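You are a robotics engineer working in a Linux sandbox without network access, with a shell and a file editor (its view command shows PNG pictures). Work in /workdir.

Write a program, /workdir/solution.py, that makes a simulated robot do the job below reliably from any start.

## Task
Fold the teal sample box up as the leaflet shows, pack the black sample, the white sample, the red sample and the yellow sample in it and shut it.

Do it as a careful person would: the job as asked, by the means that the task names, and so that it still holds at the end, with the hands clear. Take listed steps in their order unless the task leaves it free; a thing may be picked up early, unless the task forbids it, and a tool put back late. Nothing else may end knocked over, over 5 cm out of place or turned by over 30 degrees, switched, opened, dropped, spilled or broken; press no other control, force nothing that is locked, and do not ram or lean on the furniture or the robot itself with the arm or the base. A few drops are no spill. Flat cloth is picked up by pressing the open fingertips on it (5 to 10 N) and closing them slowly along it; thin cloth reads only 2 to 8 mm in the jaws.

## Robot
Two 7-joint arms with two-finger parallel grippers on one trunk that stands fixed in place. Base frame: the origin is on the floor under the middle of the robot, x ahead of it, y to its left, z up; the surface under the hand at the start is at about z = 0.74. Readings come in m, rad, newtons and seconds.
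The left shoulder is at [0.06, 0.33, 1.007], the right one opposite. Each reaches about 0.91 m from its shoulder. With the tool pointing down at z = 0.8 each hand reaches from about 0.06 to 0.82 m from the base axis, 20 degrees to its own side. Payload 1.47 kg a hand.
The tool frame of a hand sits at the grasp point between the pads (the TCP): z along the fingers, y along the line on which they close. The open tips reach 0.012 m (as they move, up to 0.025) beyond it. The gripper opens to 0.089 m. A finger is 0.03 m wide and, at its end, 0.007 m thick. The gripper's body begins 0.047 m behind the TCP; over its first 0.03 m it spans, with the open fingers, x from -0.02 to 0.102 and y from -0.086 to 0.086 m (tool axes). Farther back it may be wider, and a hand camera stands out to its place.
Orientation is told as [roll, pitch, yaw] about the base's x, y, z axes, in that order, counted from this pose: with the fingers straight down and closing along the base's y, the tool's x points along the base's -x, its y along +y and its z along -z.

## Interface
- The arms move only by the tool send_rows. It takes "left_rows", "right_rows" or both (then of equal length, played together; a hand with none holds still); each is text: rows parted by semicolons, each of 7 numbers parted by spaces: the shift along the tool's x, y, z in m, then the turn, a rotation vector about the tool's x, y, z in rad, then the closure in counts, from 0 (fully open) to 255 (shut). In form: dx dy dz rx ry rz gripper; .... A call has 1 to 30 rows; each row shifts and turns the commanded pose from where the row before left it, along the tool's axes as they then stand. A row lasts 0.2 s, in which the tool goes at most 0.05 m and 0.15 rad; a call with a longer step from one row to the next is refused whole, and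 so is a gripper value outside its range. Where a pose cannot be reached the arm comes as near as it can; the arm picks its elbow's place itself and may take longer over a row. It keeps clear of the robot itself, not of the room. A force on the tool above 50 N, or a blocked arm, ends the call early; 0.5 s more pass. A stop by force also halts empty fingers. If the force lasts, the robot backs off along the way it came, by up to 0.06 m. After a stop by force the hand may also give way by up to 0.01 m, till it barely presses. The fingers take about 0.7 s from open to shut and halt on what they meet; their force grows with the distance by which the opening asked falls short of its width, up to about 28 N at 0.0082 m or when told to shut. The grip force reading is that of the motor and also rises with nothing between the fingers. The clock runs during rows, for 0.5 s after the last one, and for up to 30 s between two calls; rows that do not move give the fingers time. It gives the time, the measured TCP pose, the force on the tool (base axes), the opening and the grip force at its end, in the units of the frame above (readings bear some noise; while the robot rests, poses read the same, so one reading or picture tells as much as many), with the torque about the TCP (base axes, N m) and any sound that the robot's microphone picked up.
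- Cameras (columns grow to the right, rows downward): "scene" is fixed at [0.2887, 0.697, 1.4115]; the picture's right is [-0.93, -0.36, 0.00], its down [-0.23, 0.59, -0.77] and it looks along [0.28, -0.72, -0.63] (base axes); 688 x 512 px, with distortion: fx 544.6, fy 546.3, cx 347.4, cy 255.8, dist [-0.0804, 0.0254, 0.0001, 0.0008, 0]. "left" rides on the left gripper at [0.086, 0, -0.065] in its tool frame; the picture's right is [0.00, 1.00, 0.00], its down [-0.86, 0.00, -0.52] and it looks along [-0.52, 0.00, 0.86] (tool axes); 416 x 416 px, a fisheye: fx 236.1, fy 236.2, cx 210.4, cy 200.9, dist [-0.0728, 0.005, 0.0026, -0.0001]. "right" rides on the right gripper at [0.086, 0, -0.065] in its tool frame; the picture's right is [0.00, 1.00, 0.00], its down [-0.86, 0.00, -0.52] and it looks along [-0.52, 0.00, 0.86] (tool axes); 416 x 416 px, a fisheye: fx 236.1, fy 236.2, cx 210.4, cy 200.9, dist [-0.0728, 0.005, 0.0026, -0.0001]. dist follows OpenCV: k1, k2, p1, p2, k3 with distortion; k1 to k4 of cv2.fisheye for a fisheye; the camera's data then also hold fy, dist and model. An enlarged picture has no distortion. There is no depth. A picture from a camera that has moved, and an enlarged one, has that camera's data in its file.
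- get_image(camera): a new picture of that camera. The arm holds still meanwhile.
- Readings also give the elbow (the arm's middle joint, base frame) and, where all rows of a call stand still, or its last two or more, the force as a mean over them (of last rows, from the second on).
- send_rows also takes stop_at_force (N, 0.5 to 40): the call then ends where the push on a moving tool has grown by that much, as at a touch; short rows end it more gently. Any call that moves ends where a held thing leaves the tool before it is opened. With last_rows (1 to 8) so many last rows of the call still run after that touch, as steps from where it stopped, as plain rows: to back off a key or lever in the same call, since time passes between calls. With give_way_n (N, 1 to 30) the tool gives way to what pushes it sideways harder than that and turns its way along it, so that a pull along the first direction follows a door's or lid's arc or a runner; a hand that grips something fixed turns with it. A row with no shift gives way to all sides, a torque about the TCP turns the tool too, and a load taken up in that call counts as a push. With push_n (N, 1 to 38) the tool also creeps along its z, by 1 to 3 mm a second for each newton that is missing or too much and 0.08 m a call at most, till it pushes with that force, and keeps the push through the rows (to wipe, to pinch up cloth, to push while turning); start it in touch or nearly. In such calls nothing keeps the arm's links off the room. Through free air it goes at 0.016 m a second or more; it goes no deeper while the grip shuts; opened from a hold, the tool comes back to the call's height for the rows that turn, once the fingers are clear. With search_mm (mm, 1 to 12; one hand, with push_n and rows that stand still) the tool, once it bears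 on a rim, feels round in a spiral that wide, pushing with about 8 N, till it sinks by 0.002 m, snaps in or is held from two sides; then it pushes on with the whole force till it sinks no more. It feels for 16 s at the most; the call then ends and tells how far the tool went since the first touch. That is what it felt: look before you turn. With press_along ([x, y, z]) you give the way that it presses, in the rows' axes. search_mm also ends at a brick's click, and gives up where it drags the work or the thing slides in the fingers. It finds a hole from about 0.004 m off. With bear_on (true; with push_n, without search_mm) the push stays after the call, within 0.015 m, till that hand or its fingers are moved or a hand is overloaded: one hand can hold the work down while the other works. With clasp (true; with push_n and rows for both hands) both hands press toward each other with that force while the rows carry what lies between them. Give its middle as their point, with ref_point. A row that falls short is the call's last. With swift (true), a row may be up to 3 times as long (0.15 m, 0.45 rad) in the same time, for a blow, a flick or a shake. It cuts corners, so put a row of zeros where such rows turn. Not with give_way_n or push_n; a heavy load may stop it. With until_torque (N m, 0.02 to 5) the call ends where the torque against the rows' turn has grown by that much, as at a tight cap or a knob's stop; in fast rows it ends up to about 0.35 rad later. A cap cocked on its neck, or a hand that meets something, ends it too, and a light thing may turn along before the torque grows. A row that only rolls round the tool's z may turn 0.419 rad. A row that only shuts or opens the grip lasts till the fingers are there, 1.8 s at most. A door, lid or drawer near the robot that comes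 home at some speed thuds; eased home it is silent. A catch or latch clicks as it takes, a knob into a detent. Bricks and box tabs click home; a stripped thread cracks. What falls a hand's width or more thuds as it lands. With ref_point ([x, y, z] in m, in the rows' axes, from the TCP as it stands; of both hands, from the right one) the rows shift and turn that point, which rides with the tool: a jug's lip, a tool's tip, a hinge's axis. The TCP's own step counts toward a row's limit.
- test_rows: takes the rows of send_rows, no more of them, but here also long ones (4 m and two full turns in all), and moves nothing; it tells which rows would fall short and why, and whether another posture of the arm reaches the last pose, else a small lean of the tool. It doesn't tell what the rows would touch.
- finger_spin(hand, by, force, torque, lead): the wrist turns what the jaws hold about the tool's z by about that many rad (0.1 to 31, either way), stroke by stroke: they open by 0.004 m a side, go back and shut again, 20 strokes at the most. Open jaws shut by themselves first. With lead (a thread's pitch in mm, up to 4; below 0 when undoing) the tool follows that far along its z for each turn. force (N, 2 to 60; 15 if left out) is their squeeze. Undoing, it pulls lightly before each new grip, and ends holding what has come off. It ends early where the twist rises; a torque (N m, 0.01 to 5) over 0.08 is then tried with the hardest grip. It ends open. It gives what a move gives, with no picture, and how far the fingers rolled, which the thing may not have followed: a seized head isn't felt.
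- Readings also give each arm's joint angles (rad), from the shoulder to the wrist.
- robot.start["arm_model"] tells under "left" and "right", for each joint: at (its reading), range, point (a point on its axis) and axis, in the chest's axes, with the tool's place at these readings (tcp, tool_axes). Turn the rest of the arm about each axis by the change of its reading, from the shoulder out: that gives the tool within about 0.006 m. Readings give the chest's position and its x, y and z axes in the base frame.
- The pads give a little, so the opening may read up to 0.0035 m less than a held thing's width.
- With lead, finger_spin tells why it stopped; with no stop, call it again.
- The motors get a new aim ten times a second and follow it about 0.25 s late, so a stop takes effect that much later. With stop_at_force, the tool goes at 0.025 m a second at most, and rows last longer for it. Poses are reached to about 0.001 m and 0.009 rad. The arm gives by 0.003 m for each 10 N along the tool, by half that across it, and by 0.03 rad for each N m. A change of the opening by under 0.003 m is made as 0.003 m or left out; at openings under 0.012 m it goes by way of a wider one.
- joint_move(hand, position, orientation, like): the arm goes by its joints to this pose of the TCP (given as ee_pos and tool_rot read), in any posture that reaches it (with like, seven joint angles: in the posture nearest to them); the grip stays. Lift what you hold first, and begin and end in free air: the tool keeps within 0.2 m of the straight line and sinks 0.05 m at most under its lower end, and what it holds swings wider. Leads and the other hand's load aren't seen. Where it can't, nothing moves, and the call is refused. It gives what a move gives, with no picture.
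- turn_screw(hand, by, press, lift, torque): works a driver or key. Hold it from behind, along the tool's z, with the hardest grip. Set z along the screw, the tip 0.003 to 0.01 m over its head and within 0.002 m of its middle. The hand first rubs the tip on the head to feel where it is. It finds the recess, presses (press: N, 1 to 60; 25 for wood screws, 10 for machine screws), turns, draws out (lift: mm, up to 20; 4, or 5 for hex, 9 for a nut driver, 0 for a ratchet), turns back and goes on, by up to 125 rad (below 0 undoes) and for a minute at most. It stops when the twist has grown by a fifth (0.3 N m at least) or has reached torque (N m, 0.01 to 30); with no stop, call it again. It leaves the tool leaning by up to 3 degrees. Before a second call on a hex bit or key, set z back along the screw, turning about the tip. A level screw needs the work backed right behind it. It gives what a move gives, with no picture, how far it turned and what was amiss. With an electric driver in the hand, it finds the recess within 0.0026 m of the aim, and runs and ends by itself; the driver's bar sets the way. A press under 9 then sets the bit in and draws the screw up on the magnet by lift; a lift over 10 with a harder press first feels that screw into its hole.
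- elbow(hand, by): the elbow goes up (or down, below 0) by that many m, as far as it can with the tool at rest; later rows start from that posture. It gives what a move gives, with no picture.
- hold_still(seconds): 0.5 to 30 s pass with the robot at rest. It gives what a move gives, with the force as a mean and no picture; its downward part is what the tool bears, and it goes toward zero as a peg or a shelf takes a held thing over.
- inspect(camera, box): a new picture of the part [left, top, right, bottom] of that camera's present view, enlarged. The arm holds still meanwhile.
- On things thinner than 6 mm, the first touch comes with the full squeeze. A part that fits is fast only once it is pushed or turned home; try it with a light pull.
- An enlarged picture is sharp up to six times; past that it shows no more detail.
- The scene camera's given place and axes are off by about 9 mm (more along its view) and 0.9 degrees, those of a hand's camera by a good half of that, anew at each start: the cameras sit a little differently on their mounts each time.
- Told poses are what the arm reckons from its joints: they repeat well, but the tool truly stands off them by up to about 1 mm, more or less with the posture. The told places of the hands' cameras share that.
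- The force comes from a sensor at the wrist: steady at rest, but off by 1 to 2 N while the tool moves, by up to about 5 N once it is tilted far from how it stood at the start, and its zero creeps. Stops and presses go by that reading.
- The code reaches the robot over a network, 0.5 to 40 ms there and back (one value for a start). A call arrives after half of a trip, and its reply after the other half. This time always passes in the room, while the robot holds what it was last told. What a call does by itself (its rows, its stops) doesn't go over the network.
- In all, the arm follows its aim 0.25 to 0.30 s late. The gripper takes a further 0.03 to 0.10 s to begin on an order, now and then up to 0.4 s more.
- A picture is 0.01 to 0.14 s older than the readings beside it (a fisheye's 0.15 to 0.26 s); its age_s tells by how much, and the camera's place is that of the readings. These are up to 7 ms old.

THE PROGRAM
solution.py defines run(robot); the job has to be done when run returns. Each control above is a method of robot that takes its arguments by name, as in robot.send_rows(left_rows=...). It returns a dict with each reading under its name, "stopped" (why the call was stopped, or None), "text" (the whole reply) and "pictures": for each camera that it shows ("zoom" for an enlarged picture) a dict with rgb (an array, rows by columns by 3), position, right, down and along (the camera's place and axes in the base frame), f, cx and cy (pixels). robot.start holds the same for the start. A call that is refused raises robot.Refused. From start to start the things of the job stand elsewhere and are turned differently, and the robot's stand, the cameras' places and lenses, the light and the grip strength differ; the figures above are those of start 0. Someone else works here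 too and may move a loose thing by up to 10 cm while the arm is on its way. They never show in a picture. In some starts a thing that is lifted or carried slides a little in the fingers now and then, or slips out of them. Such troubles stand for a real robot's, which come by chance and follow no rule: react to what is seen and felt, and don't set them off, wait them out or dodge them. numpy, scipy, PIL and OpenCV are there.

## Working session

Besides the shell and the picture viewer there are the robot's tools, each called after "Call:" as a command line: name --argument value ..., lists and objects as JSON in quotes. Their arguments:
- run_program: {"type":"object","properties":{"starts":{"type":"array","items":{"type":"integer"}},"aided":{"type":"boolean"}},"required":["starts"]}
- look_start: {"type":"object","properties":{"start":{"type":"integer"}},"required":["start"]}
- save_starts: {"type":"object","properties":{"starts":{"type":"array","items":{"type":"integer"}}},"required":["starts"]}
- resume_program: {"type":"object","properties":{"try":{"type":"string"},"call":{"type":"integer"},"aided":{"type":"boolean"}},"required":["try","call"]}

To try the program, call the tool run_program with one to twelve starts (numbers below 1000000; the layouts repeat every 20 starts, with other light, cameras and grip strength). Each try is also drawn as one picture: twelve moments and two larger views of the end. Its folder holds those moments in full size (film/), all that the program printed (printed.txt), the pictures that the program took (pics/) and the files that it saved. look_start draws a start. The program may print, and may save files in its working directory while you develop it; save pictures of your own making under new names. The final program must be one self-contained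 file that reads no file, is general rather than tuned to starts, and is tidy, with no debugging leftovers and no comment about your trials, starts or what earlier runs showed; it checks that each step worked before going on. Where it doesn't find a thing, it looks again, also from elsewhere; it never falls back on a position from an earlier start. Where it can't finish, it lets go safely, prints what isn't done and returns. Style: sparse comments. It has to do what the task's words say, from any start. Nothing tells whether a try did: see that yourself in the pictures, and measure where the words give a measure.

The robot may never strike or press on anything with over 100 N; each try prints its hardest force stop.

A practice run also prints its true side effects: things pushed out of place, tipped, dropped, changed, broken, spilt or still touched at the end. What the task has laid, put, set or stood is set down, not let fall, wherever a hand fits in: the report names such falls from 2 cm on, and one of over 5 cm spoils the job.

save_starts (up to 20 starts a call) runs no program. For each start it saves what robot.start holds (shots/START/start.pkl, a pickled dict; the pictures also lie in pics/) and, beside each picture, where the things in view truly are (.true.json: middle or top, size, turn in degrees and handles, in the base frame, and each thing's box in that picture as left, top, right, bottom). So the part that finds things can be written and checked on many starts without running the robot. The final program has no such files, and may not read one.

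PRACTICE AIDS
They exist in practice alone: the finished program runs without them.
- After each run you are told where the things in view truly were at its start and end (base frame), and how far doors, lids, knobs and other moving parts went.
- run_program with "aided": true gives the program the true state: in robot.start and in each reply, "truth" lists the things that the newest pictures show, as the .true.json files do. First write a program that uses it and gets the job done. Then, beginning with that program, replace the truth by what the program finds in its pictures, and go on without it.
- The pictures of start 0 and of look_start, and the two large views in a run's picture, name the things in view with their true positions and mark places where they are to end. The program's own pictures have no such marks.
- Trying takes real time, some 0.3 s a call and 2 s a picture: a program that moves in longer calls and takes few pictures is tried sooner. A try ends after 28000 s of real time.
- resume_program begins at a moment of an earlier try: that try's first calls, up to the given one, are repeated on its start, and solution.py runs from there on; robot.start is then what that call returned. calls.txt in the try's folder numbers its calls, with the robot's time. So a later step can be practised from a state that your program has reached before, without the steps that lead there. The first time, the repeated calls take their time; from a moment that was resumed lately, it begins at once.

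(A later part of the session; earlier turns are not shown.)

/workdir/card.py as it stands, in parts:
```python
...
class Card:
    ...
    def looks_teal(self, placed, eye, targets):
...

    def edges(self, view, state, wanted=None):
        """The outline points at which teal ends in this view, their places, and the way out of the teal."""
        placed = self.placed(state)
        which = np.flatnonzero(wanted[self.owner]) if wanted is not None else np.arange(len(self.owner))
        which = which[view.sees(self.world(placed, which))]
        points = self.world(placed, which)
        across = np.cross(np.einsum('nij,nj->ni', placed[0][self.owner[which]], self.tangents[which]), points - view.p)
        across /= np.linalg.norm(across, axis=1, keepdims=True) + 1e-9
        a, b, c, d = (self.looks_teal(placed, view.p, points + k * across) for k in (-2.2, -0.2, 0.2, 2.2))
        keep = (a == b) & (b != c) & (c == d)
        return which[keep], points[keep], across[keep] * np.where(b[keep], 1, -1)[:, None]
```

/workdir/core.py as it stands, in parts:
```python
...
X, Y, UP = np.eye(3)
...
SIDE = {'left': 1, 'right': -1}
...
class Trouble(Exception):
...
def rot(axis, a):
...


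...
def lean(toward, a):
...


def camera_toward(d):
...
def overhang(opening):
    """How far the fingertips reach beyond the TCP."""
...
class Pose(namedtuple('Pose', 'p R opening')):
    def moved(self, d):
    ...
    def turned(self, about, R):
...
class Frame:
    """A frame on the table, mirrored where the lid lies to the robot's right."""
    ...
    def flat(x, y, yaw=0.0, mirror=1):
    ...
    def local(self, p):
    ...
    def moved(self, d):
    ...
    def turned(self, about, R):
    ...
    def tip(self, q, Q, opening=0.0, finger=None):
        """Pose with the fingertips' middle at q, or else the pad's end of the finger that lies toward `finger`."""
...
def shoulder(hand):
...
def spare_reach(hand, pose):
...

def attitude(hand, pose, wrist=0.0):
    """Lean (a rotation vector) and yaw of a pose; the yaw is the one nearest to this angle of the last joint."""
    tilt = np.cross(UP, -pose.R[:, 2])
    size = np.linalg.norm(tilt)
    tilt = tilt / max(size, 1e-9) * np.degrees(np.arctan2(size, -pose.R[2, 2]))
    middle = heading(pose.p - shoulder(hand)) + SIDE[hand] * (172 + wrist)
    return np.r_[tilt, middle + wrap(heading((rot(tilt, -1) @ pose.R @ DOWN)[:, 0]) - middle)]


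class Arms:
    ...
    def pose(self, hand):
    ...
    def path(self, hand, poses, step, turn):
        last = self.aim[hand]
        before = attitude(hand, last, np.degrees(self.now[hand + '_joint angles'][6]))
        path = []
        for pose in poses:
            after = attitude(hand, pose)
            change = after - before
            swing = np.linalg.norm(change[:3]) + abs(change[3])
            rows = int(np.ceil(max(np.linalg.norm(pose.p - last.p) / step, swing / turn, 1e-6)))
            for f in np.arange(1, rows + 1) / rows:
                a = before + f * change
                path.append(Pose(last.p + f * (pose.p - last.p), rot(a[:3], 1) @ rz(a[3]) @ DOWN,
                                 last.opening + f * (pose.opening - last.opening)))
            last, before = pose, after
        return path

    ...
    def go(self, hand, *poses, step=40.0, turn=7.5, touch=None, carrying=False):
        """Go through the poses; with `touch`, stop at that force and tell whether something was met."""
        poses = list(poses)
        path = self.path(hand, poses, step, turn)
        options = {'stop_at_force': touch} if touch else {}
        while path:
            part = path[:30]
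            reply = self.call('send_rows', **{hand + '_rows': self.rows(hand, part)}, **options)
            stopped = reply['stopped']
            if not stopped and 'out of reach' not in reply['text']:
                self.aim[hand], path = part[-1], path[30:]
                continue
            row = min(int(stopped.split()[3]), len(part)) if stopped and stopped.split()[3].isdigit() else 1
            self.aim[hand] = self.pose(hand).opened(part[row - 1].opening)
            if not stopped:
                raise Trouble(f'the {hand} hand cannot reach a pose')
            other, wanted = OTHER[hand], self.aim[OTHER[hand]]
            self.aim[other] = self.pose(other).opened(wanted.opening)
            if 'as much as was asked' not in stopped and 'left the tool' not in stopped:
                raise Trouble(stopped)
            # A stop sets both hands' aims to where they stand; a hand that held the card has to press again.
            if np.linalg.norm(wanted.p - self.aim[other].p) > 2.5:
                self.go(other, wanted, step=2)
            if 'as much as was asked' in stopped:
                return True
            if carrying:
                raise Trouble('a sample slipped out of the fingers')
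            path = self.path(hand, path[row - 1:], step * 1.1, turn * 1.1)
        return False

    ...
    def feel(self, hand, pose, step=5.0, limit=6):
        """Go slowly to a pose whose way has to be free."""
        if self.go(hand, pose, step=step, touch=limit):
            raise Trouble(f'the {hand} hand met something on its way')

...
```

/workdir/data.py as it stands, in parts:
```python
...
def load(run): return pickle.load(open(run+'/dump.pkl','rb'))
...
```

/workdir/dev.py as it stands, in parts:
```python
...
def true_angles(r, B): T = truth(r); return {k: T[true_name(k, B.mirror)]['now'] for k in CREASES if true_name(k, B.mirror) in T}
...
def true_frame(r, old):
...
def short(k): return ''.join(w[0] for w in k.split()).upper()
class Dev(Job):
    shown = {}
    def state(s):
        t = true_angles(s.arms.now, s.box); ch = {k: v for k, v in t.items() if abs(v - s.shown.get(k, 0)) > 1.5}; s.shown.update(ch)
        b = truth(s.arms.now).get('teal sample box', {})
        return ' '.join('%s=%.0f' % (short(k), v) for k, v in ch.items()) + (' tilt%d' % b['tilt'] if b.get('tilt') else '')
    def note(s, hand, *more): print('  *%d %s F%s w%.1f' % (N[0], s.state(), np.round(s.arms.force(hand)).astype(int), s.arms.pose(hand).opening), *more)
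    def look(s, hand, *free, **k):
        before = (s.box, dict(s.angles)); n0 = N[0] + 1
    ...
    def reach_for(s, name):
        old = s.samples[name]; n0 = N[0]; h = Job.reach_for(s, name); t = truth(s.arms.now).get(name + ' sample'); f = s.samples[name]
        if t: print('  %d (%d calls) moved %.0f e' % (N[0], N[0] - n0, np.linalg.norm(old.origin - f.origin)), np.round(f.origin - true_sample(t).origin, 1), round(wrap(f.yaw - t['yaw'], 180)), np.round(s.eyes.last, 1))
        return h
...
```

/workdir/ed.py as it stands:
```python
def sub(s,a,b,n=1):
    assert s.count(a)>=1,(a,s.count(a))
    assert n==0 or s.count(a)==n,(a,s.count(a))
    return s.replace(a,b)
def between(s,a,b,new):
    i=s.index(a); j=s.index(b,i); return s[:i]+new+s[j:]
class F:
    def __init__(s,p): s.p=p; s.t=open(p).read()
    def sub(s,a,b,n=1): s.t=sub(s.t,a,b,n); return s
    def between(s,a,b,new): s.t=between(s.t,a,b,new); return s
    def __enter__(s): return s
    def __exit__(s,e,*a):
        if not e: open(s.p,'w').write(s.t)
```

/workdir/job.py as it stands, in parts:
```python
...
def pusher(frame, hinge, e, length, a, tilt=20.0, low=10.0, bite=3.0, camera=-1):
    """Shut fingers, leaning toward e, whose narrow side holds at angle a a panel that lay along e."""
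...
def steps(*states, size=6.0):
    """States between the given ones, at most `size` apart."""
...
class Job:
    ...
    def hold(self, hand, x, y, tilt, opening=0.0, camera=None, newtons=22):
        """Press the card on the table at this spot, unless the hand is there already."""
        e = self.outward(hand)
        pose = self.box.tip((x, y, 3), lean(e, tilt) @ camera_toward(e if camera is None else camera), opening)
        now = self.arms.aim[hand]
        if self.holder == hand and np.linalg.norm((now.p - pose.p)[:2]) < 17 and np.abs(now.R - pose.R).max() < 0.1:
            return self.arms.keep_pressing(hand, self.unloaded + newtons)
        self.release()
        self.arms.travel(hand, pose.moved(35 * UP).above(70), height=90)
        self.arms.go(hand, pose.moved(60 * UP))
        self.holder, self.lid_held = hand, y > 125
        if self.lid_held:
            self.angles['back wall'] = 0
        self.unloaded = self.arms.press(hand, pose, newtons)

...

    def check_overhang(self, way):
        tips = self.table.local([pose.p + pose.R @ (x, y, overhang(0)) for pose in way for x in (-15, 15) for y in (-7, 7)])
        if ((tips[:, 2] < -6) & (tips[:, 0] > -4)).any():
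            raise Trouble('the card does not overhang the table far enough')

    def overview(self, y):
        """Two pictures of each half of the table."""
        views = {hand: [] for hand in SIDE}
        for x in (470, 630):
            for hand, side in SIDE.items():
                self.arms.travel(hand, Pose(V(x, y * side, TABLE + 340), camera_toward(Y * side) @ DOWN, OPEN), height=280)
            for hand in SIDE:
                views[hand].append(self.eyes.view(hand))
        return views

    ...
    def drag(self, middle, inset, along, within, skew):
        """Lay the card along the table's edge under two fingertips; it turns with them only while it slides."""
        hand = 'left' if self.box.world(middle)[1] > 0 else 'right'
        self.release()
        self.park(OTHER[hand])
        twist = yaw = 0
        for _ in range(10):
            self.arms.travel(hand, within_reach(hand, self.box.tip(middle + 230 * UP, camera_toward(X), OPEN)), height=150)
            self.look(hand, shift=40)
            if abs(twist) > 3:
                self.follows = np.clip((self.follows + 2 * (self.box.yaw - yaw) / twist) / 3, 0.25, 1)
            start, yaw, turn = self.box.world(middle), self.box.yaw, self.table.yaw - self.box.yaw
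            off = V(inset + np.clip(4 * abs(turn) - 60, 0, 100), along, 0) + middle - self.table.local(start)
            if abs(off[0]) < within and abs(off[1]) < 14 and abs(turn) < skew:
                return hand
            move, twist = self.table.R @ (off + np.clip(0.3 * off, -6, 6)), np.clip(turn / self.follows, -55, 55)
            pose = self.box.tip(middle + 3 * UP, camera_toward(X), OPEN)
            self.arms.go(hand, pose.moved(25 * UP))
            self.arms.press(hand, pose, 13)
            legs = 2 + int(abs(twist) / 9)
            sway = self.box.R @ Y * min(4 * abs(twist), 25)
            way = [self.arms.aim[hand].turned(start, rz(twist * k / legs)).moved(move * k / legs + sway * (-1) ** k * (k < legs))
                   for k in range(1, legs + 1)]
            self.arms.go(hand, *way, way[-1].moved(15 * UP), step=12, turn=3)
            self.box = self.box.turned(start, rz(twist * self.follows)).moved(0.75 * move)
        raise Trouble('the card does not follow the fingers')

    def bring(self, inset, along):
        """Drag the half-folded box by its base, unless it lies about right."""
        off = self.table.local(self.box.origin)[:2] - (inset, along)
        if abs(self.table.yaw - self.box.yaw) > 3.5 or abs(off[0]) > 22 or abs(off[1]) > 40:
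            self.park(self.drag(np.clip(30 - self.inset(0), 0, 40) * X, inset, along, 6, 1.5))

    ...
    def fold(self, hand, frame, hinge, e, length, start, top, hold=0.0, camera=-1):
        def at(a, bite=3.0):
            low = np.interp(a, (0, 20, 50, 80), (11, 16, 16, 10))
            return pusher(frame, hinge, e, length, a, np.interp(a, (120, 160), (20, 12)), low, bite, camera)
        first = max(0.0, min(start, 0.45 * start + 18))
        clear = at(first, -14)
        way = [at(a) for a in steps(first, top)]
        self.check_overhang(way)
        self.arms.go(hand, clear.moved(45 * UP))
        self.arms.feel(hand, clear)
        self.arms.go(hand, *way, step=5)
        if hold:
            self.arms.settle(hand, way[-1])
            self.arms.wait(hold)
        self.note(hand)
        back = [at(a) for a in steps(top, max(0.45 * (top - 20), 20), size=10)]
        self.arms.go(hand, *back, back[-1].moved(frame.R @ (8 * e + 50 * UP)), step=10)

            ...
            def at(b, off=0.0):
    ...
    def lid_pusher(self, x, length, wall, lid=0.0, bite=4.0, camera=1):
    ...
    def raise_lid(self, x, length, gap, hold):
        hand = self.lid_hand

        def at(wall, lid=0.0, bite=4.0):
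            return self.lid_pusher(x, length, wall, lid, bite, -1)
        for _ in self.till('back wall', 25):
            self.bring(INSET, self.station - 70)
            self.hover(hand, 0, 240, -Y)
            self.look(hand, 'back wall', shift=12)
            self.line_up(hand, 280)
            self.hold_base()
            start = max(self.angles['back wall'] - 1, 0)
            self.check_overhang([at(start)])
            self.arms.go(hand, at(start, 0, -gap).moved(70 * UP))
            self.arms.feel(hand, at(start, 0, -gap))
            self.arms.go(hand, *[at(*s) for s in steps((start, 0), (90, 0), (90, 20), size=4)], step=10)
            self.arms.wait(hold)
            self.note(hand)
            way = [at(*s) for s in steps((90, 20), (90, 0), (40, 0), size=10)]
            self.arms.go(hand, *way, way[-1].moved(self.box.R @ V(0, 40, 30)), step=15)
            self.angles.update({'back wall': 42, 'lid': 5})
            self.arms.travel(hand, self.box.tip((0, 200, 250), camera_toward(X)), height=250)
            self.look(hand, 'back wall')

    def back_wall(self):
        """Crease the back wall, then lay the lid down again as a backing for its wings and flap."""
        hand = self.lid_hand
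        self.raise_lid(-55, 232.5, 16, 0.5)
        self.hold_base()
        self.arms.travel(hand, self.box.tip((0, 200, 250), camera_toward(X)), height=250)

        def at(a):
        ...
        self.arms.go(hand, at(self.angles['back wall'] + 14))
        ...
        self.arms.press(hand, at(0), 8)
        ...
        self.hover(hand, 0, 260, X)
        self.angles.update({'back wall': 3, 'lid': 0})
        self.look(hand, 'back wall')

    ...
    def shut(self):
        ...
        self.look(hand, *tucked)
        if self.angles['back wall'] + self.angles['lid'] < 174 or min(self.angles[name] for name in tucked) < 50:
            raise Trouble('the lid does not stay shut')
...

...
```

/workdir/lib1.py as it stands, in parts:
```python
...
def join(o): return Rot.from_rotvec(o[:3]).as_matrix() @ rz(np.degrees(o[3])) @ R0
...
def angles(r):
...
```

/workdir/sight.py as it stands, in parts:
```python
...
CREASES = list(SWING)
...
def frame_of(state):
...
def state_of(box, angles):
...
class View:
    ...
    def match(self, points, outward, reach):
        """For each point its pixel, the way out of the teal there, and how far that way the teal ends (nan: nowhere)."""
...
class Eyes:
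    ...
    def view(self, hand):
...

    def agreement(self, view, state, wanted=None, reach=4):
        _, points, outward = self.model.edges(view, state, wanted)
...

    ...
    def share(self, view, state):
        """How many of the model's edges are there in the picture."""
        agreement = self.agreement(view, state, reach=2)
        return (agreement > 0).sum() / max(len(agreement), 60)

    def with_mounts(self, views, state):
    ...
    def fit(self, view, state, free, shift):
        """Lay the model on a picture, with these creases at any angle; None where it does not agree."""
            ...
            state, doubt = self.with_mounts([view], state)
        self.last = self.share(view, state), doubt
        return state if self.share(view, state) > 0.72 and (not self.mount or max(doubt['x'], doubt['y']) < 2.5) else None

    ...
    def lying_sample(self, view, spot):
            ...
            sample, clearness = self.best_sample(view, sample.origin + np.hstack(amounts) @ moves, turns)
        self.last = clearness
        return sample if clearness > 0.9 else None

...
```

```bash
cd /workdir && python3 - <<'EOF'
from ed import *
with F('job.py') as f:
    f.between("    def check_overhang(self, way):","    def overview(",'''    def off_table(self, pose):
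        """The pose of shut fingers, drawn back a little where they would meet the table."""
        tips = self.table.local([pose.p + pose.R @ (x, y, overhang(0)) for x in (-13, 13) for y in (-7, 7)])
        depth = max([0, *-tips[tips[:, 0] > -4, 2]])
        if depth > 11:
            raise Trouble('the card does not overhang the table far enough')
        return pose.moved(-pose.R[:, 2] * depth)

''')
    f.sub("return pusher(frame, hinge, e, length, a, np.interp(a, (120, 160), (20, 12)), low, bite, camera)","return self.off_table(pusher(frame, hinge, e, length, a, np.interp(a, (120, 160), (20, 12)), low, bite, camera))")
    f.sub("        self.check_overhang(way)\n","")
    f.sub("            return self.lid_pusher(x, length, wall, lid, bite, -1)","            return self.off_table(self.lid_pusher(x, length, wall, lid, bite, -1))")
    f.sub("""            self.check_overhang([at(start)])
            self.arms.go(hand, at(start, 0, -gap).moved(70 * UP))
            self.arms.feel(hand, at(start, 0, -gap))
            self.arms.go(hand, *[at(*s) for s in steps((start, 0), (90, 0), (90, 20), size=4)], step=10)
""","""            way = [at(*s) for s in steps((start, 0), (90, 0), (90, 20), size=4)]
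            self.arms.go(hand, at(start, 0, -gap).moved(70 * UP))
            self.arms.feel(hand, at(start, 0, -gap))
            self.arms.go(hand, *way, step=10)
""")
    f.sub("for name in tucked) < 50:","for name in tucked) < 40:")
    f.sub("self.angles.update({'back wall': 3, 'lid': 0})","self.angles.update({'back wall': 3, 'lid': 2})")
    f.sub("""        if self.lid_held:
            self.angles['back wall'] = 0
""","""        if self.lid_held:
            self.angles.update({'back wall': 0, 'lid': 1})
""")
with F('core.py') as f:
    f.sub("        if self.go(hand, pose, step=step, touch=limit):\n","        if self.go(hand, pose, step=step, touch=limit) and np.linalg.norm(self.pose(hand).p - pose.p) > 3:\n")
with F('card.py') as f:
    f.sub("def edges(self, view, state, wanted=None):","def edges(self, view, state, wanted=None, widths=(2.2,)):")
    f.between("        a, b, c, d = (self.looks_teal","\0" if 0 else "        return which[keep]",'''
        def teal(offset):
            return self.looks_teal(placed, view.p, points + offset * across)
        before, after = teal(-0.2), teal(0.2)
        keep = before != after
        for width in widths:
            keep &= (teal(-width) == before) & (teal(width) == after)
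''')
    f.sub("np.where(b[keep], 1, -1)","np.where(before[keep], 1, -1)")
with F('sight.py') as f:
    f.sub('''        """How many of the model's edges are there in the picture."""
        agreement = self.agreement(view, state, reach=2)
        return (agreement > 0).sum() / max(len(agreement), 60)
''','''        """How many of the model's edges, slivers aside, are there in the picture."""
        _, points, outward = self.model.edges(view, state, widths=(2.2, 4.4))
        return np.isfinite(view.match(points, outward, 2)[2]).sum() / max(len(points), 60)
''')
    f.sub("    def agreement(self, view, state, wanted=None, reach=4):","    def agreement(self, view, state, wanted, reach=4):")
    f.sub("        self.last = self.share(view, state), doubt\n","        self.note(self.share(view, state), doubt)\n")
    f.sub("        self.last = clearness\n","        self.note(clearness)\n")
with F('dev.py') as f:
    f.sub("class Dev(Job):","def _note(s, *a): s.last = a\nEyes.note = _note\nclass Dev(Job):")
    f.sub("np.round(s.eyes.last, 1))","np.round(s.eyes.last[0], 1))")
EOF
cat > t11.py <<'EOF'
from vt import *
from multiprocessing import Pool
def one(a):
    r,l,p,m=a; E.mount=m
    v=view(p,l['stage'].startswith('packing')); B=Frame(*l['box']); free=list(l['free'])
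    if l['stage'] in LOCKED and l['angles']['back wall']!=0 or l['stage'].startswith(('folding the back','raising the back')) or p['poses'][p['cam']][2]>80 and l['stage'] in LOCKED: free.append('back wall')
    s=E.fit(v,state_of(B,l['angles']),[n for n in CREASES if n in free],l['k'].get('shift',8.0))
    T=true_frame(p,B); t=true_angles(p,B)
    if s is None: return r,l['n'],l['stage'],(E.last[0],np.nan,np.nan,np.nan)
    F=frame_of(s); return r,l['n'],l['stage'],(E.last[0],np.linalg.norm(F.origin-T.origin),abs(F.yaw-T.yaw),max([abs(s[f]-t[f]) for f in l['free'] if f in t]+[0]))
LOCKED=['folding the flap','folding the wings','raising the lid','shutting the lid']+['packing the %s sample'%k for k in ('black','white','red','yellow')]
jobs=[]
for r in sys.argv[1:]:
    d=load('runs/'+r); m=pickle.loads(d['states'][max(d['states'])])['mount']
    jobs+=[(r,l,d['pics'][l['n']],m) for l in d['looks'] if l['n'] in d['pics'] and not l['stage'].startswith('laying')]
with Pool(2) as P: R=P.map(one,jobs)
a=np.array([x[3] for x in R]); print(len(R))
print(np.nanpercentile(a[:,0],(0,3,10,50)).round(2),np.nanpercentile(a[:,1],(50,90,100)).round(1),np.nanpercentile(a[:,2],(50,90,100)).round(1),np.nanpercentile(a[:,3],(50,90,97,100)).round(1),np.isnan(a[:,1]).sum())
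for x in R:
    o=np.array(x[3])
    if o[0]<0.86 or o[3]>8 or np.isnan(o).any(): print(x[0],x[1],x[2],o.round(2).tolist())
EOF
OMP_NUM_THREADS=1 python3 t11.py 049_start30 050_start29 056_start32; grep -n "AGAIN\|^  5[0-9][0-9] \|^  4[5-9][0-9] " runs/050_start29/printed.txt | cut -c1-160
```

```text
122
[0.63 0.75 0.91 0.98] [1.5 3.  4.3] [0.3 0.5 0.8] [ 0.3  2.1  8.  60.8] 3
049_start30 357 raising the lid [0.7, nan, nan, nan]
050_start29 114 the sides [0.98, 2.02, 0.32, 12.55]
050_start29 452 packing the black sample [0.95, 1.19, 0.1, 60.75]
050_start29 464 packing the black sample [0.73, 2.25, 0.16, 0.0]
050_start29 506 packing the red sample [0.79, 1.4, 0.04, 0.0]
050_start29 531 packing the yellow sample [0.72, nan, nan, nan]
050_start29 565 shutting the lid [0.77, 3.58, 0.26, 34.47]
056_start32 630 raising the lid [0.83, 0.86, 0.13, 0.0]
056_start32 641 raising the lid [0.63, nan, nan, nan]
056_start32 814 shutting the lid [0.99, 0.46, 0.29, 26.34]
83:  452 in116 y-60 1.3 e(-1.0 -0.6 -0.1) s0.90 FW:86(+99) WT:26(-60) IW:0(+99) BW:34(-5) L:13(+6) F:48(-3) NS:91(+2) NW:92(-1) NFE:67(+99) NBE:86(-1) FS:89(-1)
84:  457 (4 calls) moved 5 e [-2.1  0.3 -1. ] 0 1.7
86:  467 AGAIN in114 y-62 1.3 e(-3.3 -2.5 -0.2) s0.86  | 
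91:  479 (4 calls) moved 11 e [-1.  -0.3  0. ] 0 1.3
93:  486 in117 y-61 1.3 e(-0.8 -0.7 -0.1) s0.85  | 
98:  498 (4 calls) moved 11 e [0.2 0.3 0. ] 1 1.4
100:  511 AGAIN in112 y-57 1.8 e(-4.7 2.9 0.3) s0.91  | 
105:  523 (4 calls) moved 14 e [ 0.8  2.1 -1. ] 1 1.5
107:  534 AGAIN in114 y-62 1.0 e(-3.1 -1.6 -0.1) s0.81  | 
112:  544 in116 y-62 1.1 e(-1.3 -1.3 0.0) s0.81 BW:36(-4) | 
118:  565 in116 y-63 0.7 e(-0.9 -1.4 -0.4) s0.79 L:91(+0) F:87(-2) NW:86(-7) FW:85(-11) | 
```

```bash
cd /workdir && python3 mk.py final && wc solution.py && grep -n "note\|print" solution.py; cat > lint.py <<'EOF'
import ast,re
s=open('solution.py').read(); t=ast.parse(s)
names=set()
for n in ast.walk(t):
    if isinstance(n,(ast.FunctionDef,ast.ClassDef)): names.add(n.name)
    if isinstance(n,ast.Name) and isinstance(n.ctx,ast.Store): names.add(n.id)
    if isinstance(n,ast.alias): names.add(n.asname or n.name)
    if isinstance(n,ast.Attribute) and isinstance(n.ctx,ast.Store): names.add(n.attr)
print([n for n in names if len(re.findall(r'\b'+n+r'\b',s))<2])
for f in ast.walk(t):
    if isinstance(f,ast.FunctionDef):
        st={n.id for n in ast.walk(f) if isinstance(n,ast.Name) and isinstance(n.ctx,ast.Store)}|{a.arg for a in f.args.args}
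        ld={n.id for n in ast.walk(f) if isinstance(n,ast.Name) and isinstance(n.ctx,ast.Load)}
        if st-ld-{'_','self'}: print(f.name,st-ld-{'_','self'})
print(max(map(len,s.splitlines())))
EOF
python3 lint.py
```

```text
 1438  8551 72682 solution.py
1423:                print(f'Trying {name} again: {trouble}.')
1434:            print(f'Stopped: {trouble}. Not done: {", ".join(name for name, *_ in stages[done:])}.')
1438:    print('The box is folded, packed and shut.')
['run']
151
```

Call:
run_program --starts '[57]'

```text
start 57: the program ran to its end; ended at 1475 s after 737 calls; force stops 0; side effects: none; picture: runs/057_start57/film.png
truly, at the start (base frame, m): teal sample box middle [0.54, -0.052, 0.741], turned 9.0 degrees; black sample middle [0.655, 0.442, 0.761], turned 114.0 degrees; teal sample box inside top [0.54, -0.05, 0.743], turned 9.0 degrees; white sample middle [0.568, 0.402, 0.761], turned 114.0 degrees; red sample middle [0.521, -0.339, 0.761], turned -108.0 degrees; yellow sample middle [0.612, -0.368, 0.761], turned -108.0 degrees; teal sample box left lid wing middle [0.409, 0.129, 0.741], turned to 0.0 degrees (shut 90.0, open 0.0); teal sample box lid middle [0.509, 0.142, 0.741], turned to 0.0 degrees (shut 90.0, open 0.0); teal sample box lid flap middle [0.495, 0.232, 0.741], turned to 0.0 degrees (shut 90.0, open 0.0); teal sample box left back ear middle [0.415, 0.03, 0.741], turned to 0.0 degrees (shut 90.0, open 0.0); teal sample box back wall middle [0.524, 0.048, 0.741], turned to -0.0 degrees (shut 90.0, open 0.0); teal sample box left front ear middle [0.447, -0.17, 0.741], turned to -0.0 degrees (shut 90.0, open 0.0); teal sample box right lid wing middle [0.608, 0.161, 0.741], turned to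 0.0 degrees (shut 90.0, open 0.0); teal sample box left side middle [0.431, -0.069, 0.741], turned to 0.0 degrees (shut 90.0, open 0.0); teal sample box wall top middle [0.56, -0.178, 0.741], turned to -0.0 degrees (shut 90.0, open 0.0); teal sample box front wall middle [0.556, -0.151, 0.741], turned to -0.0 degrees (shut 90.0, open 0.0)
truly, at the end (base frame, m): teal sample box middle [0.416, -0.059, 0.741], turned -1.0 degrees; black sample middle [0.459, -0.029, 0.752], turned -1.0 degrees; teal sample box inside top [0.416, -0.058, 0.743], turned -1.0 degrees; white sample middle [0.379, -0.026, 0.752], turned -1.0 degrees; parts board middle [0.567, -0.353, 0.746], turned -108.0 degrees; teal sample box wall top middle [0.415, -0.133, 0.79], turned to 85.1 degrees (shut 90.0, open 0.0); teal sample box front wall middle [0.415, -0.136, 0.766], turned to 89.4 degrees (shut 90.0, open 0.0); teal sample box inner wall middle [0.415, -0.129, 0.766], turned to 94.0 degrees (shut 90.0, open 0.0); teal sample box lid flap middle [0.415, -0.125, 0.77], turned to 88.8 degrees (shut 90.0, open 0.0); parts board middle [0.612, 0.422, 0.746], turned 114.0 degrees; teal sample box lid middle [0.417, -0.053, 0.79], turned to 91.1 degrees (shut 90.0, open 0.0); teal sample box left lid wing middle [0.335, -0.055, 0.771], turned to 92.2 degrees (shut 90.0, open 0.0); teal sample box left side middle [0.33, -0.058, 0.766], turned to 89.1 degrees (shut 90.0, open 0.0); teal sample box right lid wing middle [0.496, -0.058, 0.772], turned to 96.6 degrees (shut 90.0, open 0.0)
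truly, parts that move: teal sample box left lid wing turns from 90 (shut) to 0 (open) degrees: 0 at the start, 0 to 156.9 on the way, 92.2 at the end; teal sample box lid turns from 90 (shut) to 0 (open) degrees: 0 at the start, 0 to 91.1 on the way, 91.1 at the end; teal sample box lid flap turns from 90 (shut) to 0 (open) degrees: 0 at the start, 0 to 105 on the way, 88.8 at the end; teal sample box left back ear turns from 90 (shut) to 0 (open) degrees: 0 at the start, -34.1 to 157.4 on the way, 89.5 at the end; teal sample box back wall turns from 90 (shut) to 0 (open) degrees: -0 at the start, -0.2 to 90.5 on the way, 88.8 at the end; teal sample box left front ear turns from 90 (shut) to 0 (open) degrees: -0 at the start, -34.2 to 158.1 on the way, 89.6 at the end; teal sample box right lid wing turns from 90 (shut) to 0 (open) degrees: 0 at the start, 0 to 161.7 on the way, 96.6 at the end; teal sample box left side turns from 90 (shut) to 0 (open) degrees: 0 at the start, 0 to 148 on the way, 89.1 at the end
Trying raising the front wall again: the right hand cannot reach a pose.
Trying raising the front wall again: the right hand cannot reach a pose.
The box is folded, packed and shut.
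```

```bash
cd /workdir && ls runs/057_start57 | head -20 && cat runs/057_start57/printed.txt && cp solution.py final_v1.py && sed -n 150,330p runs/057_start57/calls.txt | cut -c1-130 | grep -v send_rows | head -60
```

```text
calls.txt
film
film.png
pics
printed.txt
solution.py
Trying raising the front wall again: the right hand cannot reach a pose.
Trying raising the front wall again: the right hand cannot reach a pose.
The box is folded, packed and shut.
152 318.9 s hold_still
155 324.7 s get_image
157 330.4 s get_image
162 345.4 s hold_still
165 350.8 s get_image
170 366.9 s hold_still
173 373.1 s get_image
177 383.1 s get_image
180 387.6 s hold_still
188 398.7 s get_image
191 404.9 s joint_move
197 415.5 s hold_still
208 431.5 s joint_move
213 443.1 s get_image
219 456.9 s hold_still
230 472.3 s joint_move
235 483.9 s get_image
241 497.7 s hold_still
253 524.8 s get_image
262 553.6 s get_image
280 594.0 s joint_move
282 595.2 s get_image
286 600.1 s hold_still
296 611.6 s get_image
302 624.4 s hold_still
308 630.9 s get_image
313 649.3 s hold_still
316 654.7 s get_image
321 671.0 s hold_still
324 676.2 s get_image
328 685.2 s joint_move
```

View /workdir/runs/057_start57/film.png

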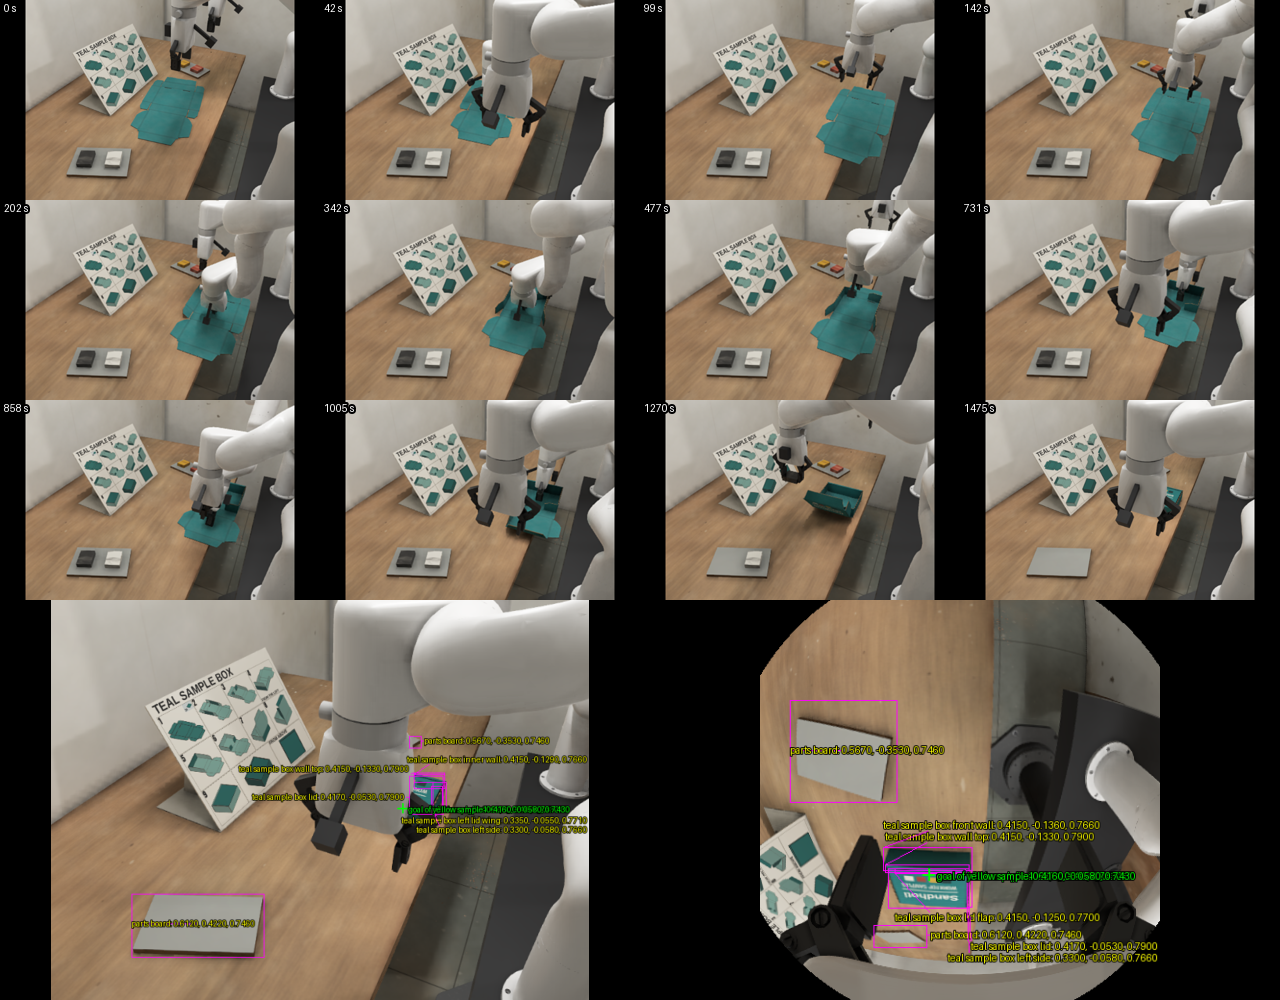

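```bash
cd /workdir && python3 mk.py dev 4
```

```text
(no output)
```

Call:
run_program --starts '[57]' --aided true

```text
start 57: the program ran to its end; ended at 486 s after 241 calls; force stops 0; side effects: sample box is still touched; picture: runs/058_start57/film.png
truly, at the start (base frame, m): teal sample box middle [0.54, -0.052, 0.741], turned 9.0 degrees; black sample middle [0.655, 0.442, 0.761], turned 114.0 degrees; teal sample box inside top [0.54, -0.05, 0.743], turned 9.0 degrees; white sample middle [0.568, 0.402, 0.761], turned 114.0 degrees; red sample middle [0.521, -0.339, 0.761], turned -108.0 degrees; yellow sample middle [0.612, -0.368, 0.761], turned -108.0 degrees; teal sample box left lid wing middle [0.409, 0.129, 0.741], turned to 0.0 degrees (shut 90.0, open 0.0); teal sample box lid middle [0.509, 0.142, 0.741], turned to 0.0 degrees (shut 90.0, open 0.0); teal sample box lid flap middle [0.495, 0.232, 0.741], turned to 0.0 degrees (shut 90.0, open 0.0); teal sample box left back ear middle [0.415, 0.03, 0.741], turned to 0.0 degrees (shut 90.0, open 0.0); teal sample box back wall middle [0.524, 0.048, 0.741], turned to -0.0 degrees (shut 90.0, open 0.0); teal sample box left front ear middle [0.447, -0.17, 0.741], turned to -0.0 degrees (shut 90.0, open 0.0); teal sample box right lid wing middle [0.608, 0.161, 0.741], turned to 0.0 degrees (shut 90.0, open 0.0); teal sample box left side middle [0.431, -0.069, 0.741], turned to 0.0 degrees (shut 90.0, open 0.0); teal sample box wall top middle [0.56, -0.178, 0.741], turned to -0.0 degrees (shut 90.0, open 0.0); teal sample box front wall middle [0.556, -0.151, 0.741], turned to -0.0 degrees (shut 90.0, open 0.0)
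truly, at the end (base frame, m): teal sample box middle [0.328, -0.062, 0.741], turned -1.0 degrees; black sample middle [0.655, 0.442, 0.761], turned 114.0 degrees; teal sample box inside top [0.328, -0.06, 0.743], turned -1.0 degrees; white sample middle [0.568, 0.402, 0.761], turned 114.0 degrees; red sample middle [0.521, -0.339, 0.761], turned -108.0 degrees; yellow sample middle [0.612, -0.368, 0.761], turned -108.0 degrees; teal sample box back wall middle [0.33, 0.039, 0.741], turned to 0.0 degrees (shut 90.0, open 0.0); teal sample box left side middle [0.24, -0.059, 0.766], turned to 86.1 degrees (shut 90.0, open 0.0); teal sample box right side middle [0.416, -0.064, 0.766], turned to 86.4 degrees (shut 90.0, open 0.0); teal sample box left back ear middle [0.235, 0.04, 0.765], turned to -15.2 degrees (shut 90.0, open 0.0); teal sample box right back ear middle [0.429, 0.034, 0.765], turned to -23.6 degrees (shut 90.0, open 0.0); teal sample box inner wall middle [0.324, -0.206, 0.781], turned to 1.4 degrees (shut 90.0, open 0.0); teal sample box left front ear middle [0.267, -0.135, 0.767], turned to 86.8 degrees (shut 90.0, open 0.0); teal sample box right front ear middle [0.385, -0.138, 0.767], turned to 87.4 degrees (shut 90.0, open 0.0); teal sample box lid middle [0.333, 0.135, 0.742], turned to -0.0 degrees (shut 90.0, open 0.0); teal sample box wall top middle [0.325, -0.183, 0.767], turned to 1.4 degrees (shut 90.0, open 0.0)
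truly, parts that move: teal sample box left lid wing turns from 90 (shut) to 0 (open) degrees: 0 at the start, 0 to 0 on the way, 0 at the end; teal sample box lid turns from 90 (shut) to 0 (open) degrees: 0 at the start, 0 to 0 on the way, -0 at the end; teal sample box lid flap turns from 90 (shut) to 0 (open) degrees: 0 at the start, 0 to 0 on the way, 0 at the end; teal sample box left back ear turns from 90 (shut) to 0 (open) degrees: 0 at the start, -31.7 to 0 on the way, -15.2 at the end; teal sample box back wall turns from 90 (shut) to 0 (open) degrees: -0 at the start, -0 to -0 on the way, 0 at the end; teal sample box left front ear turns from 90 (shut) to 0 (open) degrees: -0 at the start, -31.8 to 157.7 on the way, 86.8 at the end; teal sample box right lid wing turns from 90 (shut) to 0 (open) degrees: 0 at the start, 0 to 0 on the way, 0 at the end; teal sample box left side turns from 90 (shut) to 0 (open) degrees: 0 at the start, 0 to 147.5 on the way, 86.1 at the end
[0] laying the blank at the table edge @0
  edge 287.1 0.00 {'b': 6, 'w': 5, 'r': 6, 'y': 9}
  13 in258 y-55 8.7 e(4.2 -4.0 -0.4) s0.99  | 
  25 in54 y-53 0.7 e(5.4 -3.3 -0.3) s0.99  | 
  39 in24 y-61 -0.3 e(5.4 -3.8 -0.3) s0.99  | 
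  UNWIND 48 r [  9 -43 -18 144 -12] [-16 -41   1 144   1] 0.7
  59 in8 y-58 0.6 e(0.1 -0.6 0.6) s0.99  | 
  71 in30 y-61 -1.2 e(-1.2 -0.1 -0.1) s0.99  | 
  edge 298.1 0.00 station -60 {'l': [4.5, -5.8, 4.4, -0.0, -0.1, -0.1], 'r': [-4.4, 2.7, 10.8, -0.4, -0.3, -0.6]}
[1] folding the sides @72
  86 in33 y-60 -1.2 e(1.3 1.0 -0.1) s0.92 FS:0(+0) | 
  *89  tilt6 F[-10   5  30] w88.0
  *92 FS=73 tilt8 F[ 3 -1 -2] w0.0
  96 in35 y-62 -1.7 e(1.2 0.7 0.1) s0.96 FS:35(-1) | FS=36
  109 in34 y-58 -1.6 e(1.1 1.0 0.3) s1.00 FS:35(-1) | 
  *115 FS=151 FFE=-47 FBE=-46 F[ 5 -3  5] w0.0
  118 in34 y-60 -2.8 e(1.3 1.0 0.2) s1.00 FS:90(-0) FFE:-24(-0) FBE:-22(+1) | FS=90 FFE=-24 FBE=-24
  122 in32 y-60 -3.1 e(-0.2 0.3 -0.2) s0.98  | 
  133 in77 y-65 1.8 e(-0.8 -0.0 -0.1) s0.99  | 
  143 in76 y-61 1.6 e(-0.4 0.3 -0.3) s0.99  | 
  154 in76 y-61 1.5 e(-0.7 0.1 -0.3) s0.99  | 
  164 in77 y-60 1.2 e(-0.4 0.4 0.1) s0.99  | 
  177 in78 y-62 1.0 e(0.7 -0.6 -0.1) s1.00 NS:2(+2) | 
  *184 NS=148 NFE=-32 NBE=-32 F[-4 -2 10] w0.0
  187 in85 y-62 2.6 e(0.3 -1.0 -0.3) s1.00 NS:88(-0) NFE:-15(-0) NBE:-16(-0) | NS=88 NFE=-15 NBE=-15
[2] folding the front ears @187
  189 in84 y-60 2.7 e(0.2 1.3 -0.2) s0.99 NFE:-16(-1) FFE:-24(-1) | 
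  *194 NS=92 NFE=157 F[-1 -1  0] w20.5
  197 in84 y-60 2.9 e(0.3 1.2 -0.1) s0.98 NFE:86(-1) NS:86(-0) | NS=86 NFE=87
  *202 FFE=156 F[-2 -1  0] w21.3
  205 in84 y-60 2.8 e(0.5 1.5 -0.1) s0.98 FFE:87(-1) FS:86(-0) | FS=86 FFE=88
[3] raising the front wall @205
  209 in80 y-61 2.8 e(-0.2 0.3 -0.1) s0.98  | 
  220 in28 y-61 -0.6 e(-0.4 0.5 0.1) s0.98  | 
  UNWIND 223 r [ 41 -53 -39 141 -30] [-15 -38   0 143   0] 0.4
  *238 FW=63 WT=8 IW=7 F[-1 -2 -1] w0.0
  241 in29 y-60 -1.5 e(-0.2 1.4 -0.1) s0.99 FW:30(+99) | WT=1 IW=1
DONE 241
```

```bash
cd /workdir && sed -n 186,256p runs/057_start57/calls.txt | tr '\n' ';' | cut -c1-2500; echo; python3 - <<'EOF'
import pickle,numpy as np
d=pickle.load(open('/workdir/runs/058_start57/dump.pkl','rb'))
for n in range(222,242): print(n,d['joints'][n]['right'].round().astype(int),d['joints'][n]['left'].round().astype(int))
EOF
```

```text
186 396.5 s send_rows;187 398.7 s send_rows;188 398.7 s get_image;189 402.6 s send_rows;190 403.4 s send_rows;191 404.9 s joint_move;192 405.7 s send_rows;193 407.9 s send_rows;194 411.1 s send_rows;195 411.9 s send_rows;196 414.5 s send_rows;197 415.5 s hold_still;198 417.1 s send_rows;199 418.1 s send_rows;200 419.1 s send_rows;201 420.1 s send_rows;202 420.9 s send_rows;203 422.9 s send_rows;204 424.1 s send_rows;205 427.1 s send_rows;206 429.4 s send_rows;207 430.2 s send_rows;208 431.5 s joint_move;209 432.3 s send_rows;210 435.7 s send_rows;211 439.5 s send_rows;212 443.0 s send_rows;213 443.1 s get_image;214 447.1 s send_rows;215 449.3 s send_rows;216 452.5 s send_rows;217 453.3 s send_rows;218 455.9 s send_rows;219 456.9 s hold_still;220 458.4 s send_rows;221 459.4 s send_rows;222 460.4 s send_rows;223 461.4 s send_rows;224 462.2 s send_rows;225 464.1 s send_rows;226 465.1 s send_rows;227 467.9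 s send_rows;228 470.3 s send_rows;229 471.1 s send_rows;230 472.3 s joint_move;231 473.1 s send_rows;232 476.5 s send_rows;233 480.3 s send_rows;234 483.9 s send_rows;235 483.9 s get_image;236 487.9 s send_rows;237 490.1 s send_rows;238 493.3 s send_rows;239 494.1 s send_rows;240 496.6 s send_rows;241 497.7 s hold_still;242 499.4 s send_rows;243 500.4 s send_rows;244 501.4 s send_rows;245 502.4 s send_rows;246 503.1 s send_rows;247 505.0 s send_rows;248 507.4 s send_rows;249 517.0 s send_rows;250 518.8 s send_rows;251 522.8 s send_rows;252 524.8 s send_rows;253 524.8 s get_image;254 526.0 s send_rows;255 527.2 s send_rows;256 528.4 s send_rows;

222 [ 41 -53 -39 141 -30  86 108] [ -9 -38  -4 143  -3  76  78]
223 [-15 -38   0 143   0  76  76] [ -9 -38  -4 143  -3  76  78]
224 [-14 -39   0 143   0  75  76] [ -9 -38  -4 143  -3  76  78]
225 [ -2 -36  25 156  17  59 101] [ -9 -38  -4 143  -3  76  78]
226 [ -2 -36  25 156  17  59 101] [ 26  -1  23 148  66  22  79]
227 [ -2 -36  25 156  17  59 101] [ 26   1  23 148  69  20  76]
228 [ -2 -36  25 156  17  59 101] [ 26  11  25 144  83  14  59]
229 [ -2 -36  25 156  17  59 101] [ 27  11  25 144  83  14  59]
230 [ -2 -36  25 156  17  59 101] [ 26  12  25 144  85  14  58]
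231 [ -2 -36  25 156  17  59 101] [ 26  12  25 144  85  14  57]
232 [ -2 -36  25 156  17  59 101] [ 26  13  25 144  85  14  57]
233 [ -2 -36  25 156  17  59 101] [ 26  13  25 144  85  14  57]
234 [ -2 -36  25 156  17  59 101] [ 26  13  25 144  85  14  57]
235 [  3 -31  -2 179  32  38  65] [ 26  13  25 144  85  14  57]
236 [ 38 -18 -38 179  30  18  63] [ 26  13  25 144  86  14  56]
237 [ 26 -42 -12 178  17  40  94] [ 26  13  25 144  86  14  56]
238 [ 29 -43 -10 176  19  42  98] [ 26  13  25 144  86  14  56]
239 [ 15 -45 -16 178  12  46  86] [ 26  13  25 144  86  14  56]
240 [ 17 -33   7 156   5  57 111] [ 26  13  25 144  86  14  56]
241 [ 17 -33   7 156   5  57 111] [ 26  13  25 144  86  14  56]
```

```bash
cd /workdir && cat > t13.py <<'EOF'
from vt import *
import glob
st=pickle.load(open(glob.glob('shots/*/start.pkl')[0],'rb'))
print([np.degrees(j['range']).round() for j in (st['arm_model']['right'] if isinstance(st['arm_model']['right'],list) else st['arm_model']['right']['joints'])])
for r in sorted(glob.glob('runs/05*')):
    try: d=load(r); J=d['joints']
    except Exception: continue
    names={}
    out=[]
    for n in J:
        if n not in d['truths']: continue
        for h in SIDE:
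            if J[n][h][3]>168:
                p=Pose(*d['truths'][n][1][h]); w=p.p-269*p.R[:,2]-shoulder(h)
                out.append('%d%s:%d/%d/%d'%(n,h[0],J[n][h][3],np.linalg.norm(w),649-spare_reach(h,p)))
    print(r,' '.join(out[:40]))
EOF
python3 t13.py | cut -c1-700
```

```text
Traceback (most recent call last):
  File "/workdir/t13.py", line 4, in <module>
    print([np.degrees(j['range']).round() for j in (st['arm_model']['right'] if isinstance(st['arm_model']['right'],list) else st['arm_model']['right']['joints'])])
                                                                                                                               ~~~~~~~~~~~~~~~~~~~~~~~~^^^^^^^^^^
KeyError: 'joints'
```

```bash
cd /workdir && sed -i "4s/.*/m=st['arm_model']['right']; print(m.keys(), [np.degrees(v['range']).round() for v in m.values() if isinstance(v,dict) and 'range' in v], np.degrees(m['range']).round() if 'range' in m else '')/" t13.py && python3 t13.py | cut -c1-700
```

```text
dict_keys(['at', 'range', 'point', 'axis', 'slides', 'tcp', 'tool_axes']) [] [[-175.  175.]
 [-116.  118.]
 [-175.  175.]
 [  -3.  181.]
 [-175.  175.]
 [ -95.  178.]
 [-175.  175.]]
runs/054_start32 432r:178/220/144 433r:178/219/143 444l:172/244/173 445l:171/243/168 446l:169/256/183 447l:171/249/181
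runs/055_start32 508r:176/235/161 509r:176/232/158 510r:176/222/146 511r:176/222/146 512r:175/222/146 513r:174/224/148 514r:175/223/147 515r:174/224/148 516r:175/223/147 517r:174/224/148 518r:175/222/146 519r:174/223/147 520r:175/222/146 521r:174/225/149 522r:175/222/147 523r:173/230/155 524r:172/236/160 525r:170/245/169 526r:169/250/174 595l:170/258/201 598l:170/264/189
runs/056_start32 588l:171/245/170 589l:168/241/165 595l:169/260/187 646r:174/239/166 647r:174/236/162 648r:174/226/150 649r:174/227/151 650r:173/226/150 651r:173/227/151 652r:172/228/152 653r:173/226/150 654r:173/227/151 655l:173/248/184 655r:172/227/151 656l:173/250/177 656r:172/227/151 657r:172/227/151 658r:172/227/151 659r:172/227/151 660l:172/255/191 660r:172/227/151 661r:172/227/151 662r:172/227/151 663r:172/227/151 664r:172/227/151 665r:172/227/151 666r:172/227/151 667r:172/227/151 668r:172/227/151 669r:172/227/151 670r:172/227/151 671r:172/227/151 672r:172/227/151 673r:172/227/151 674r:171/233/157 675r:170/239/163 676r:168/246/171
runs/058_start57 178r:171/240/164 185r:169/258/184 190r:177/229/161 191r:179/217/143 235r:178/216/143 236r:179/212/136 237r:177/226/155 238r:176/235/165 239r:178/224/156
```

```bash
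cd /workdir && python3 - <<'EOF'
from ed import *
with F('core.py') as f:
    f.sub('''def attitude(hand, pose, wrist=0.0):''','''def roomy(hand, pose):
    """The pose, leant away from the shoulder about the fingertips where the elbow could not bend enough for it."""
    wrist = pose.p - 269 * pose.R[:, 2] - shoulder(hand)
    lack = 226 - np.linalg.norm(wrist)
    if lack < 1:
        return pose
    axis = np.cross(wrist, pose.R[:, 2])
    return pose.turned(pose.p + pose.R[:, 2] * overhang(pose.opening), rot(axis / np.linalg.norm(axis), 0.2 * lack))


def attitude(hand, pose, wrist=0.0):''')
    f.sub('''        for pose in poses:
            after = attitude(hand, pose)
''','''        for pose in map(partial(roomy, hand), poses):
            after = attitude(hand, pose)
''')
    f.sub("        poses = list(poses)\n","")
with F('job.py') as f:
    f.sub("inset, along, 6, 1.5))","inset, along, 6, 2.2))")
    f.sub("np.clip(turn / self.follows, -55, 55)","np.clip(turn / self.follows + np.clip(turn, -1.5, 1.5), -55, 55)")
EOF
python3 - <<'EOF'
exec(open('/workdir/core.py').read())
p=Frame.flat(0,0).tip((262,-270,-10),lean(-Y,20)@camera_toward(-Y))
for q in (p,roomy('right',p)): print(np.linalg.norm(q.p-269*q.R[:,2]-shoulder('right')),q.p+q.R[:,2]*overhang(0))
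EOF
python3 mk.py dev
```

```text
205.98340166346082 [ 262. -270.  730.]
226.382397969993 [ 262. -270.  730.]
```

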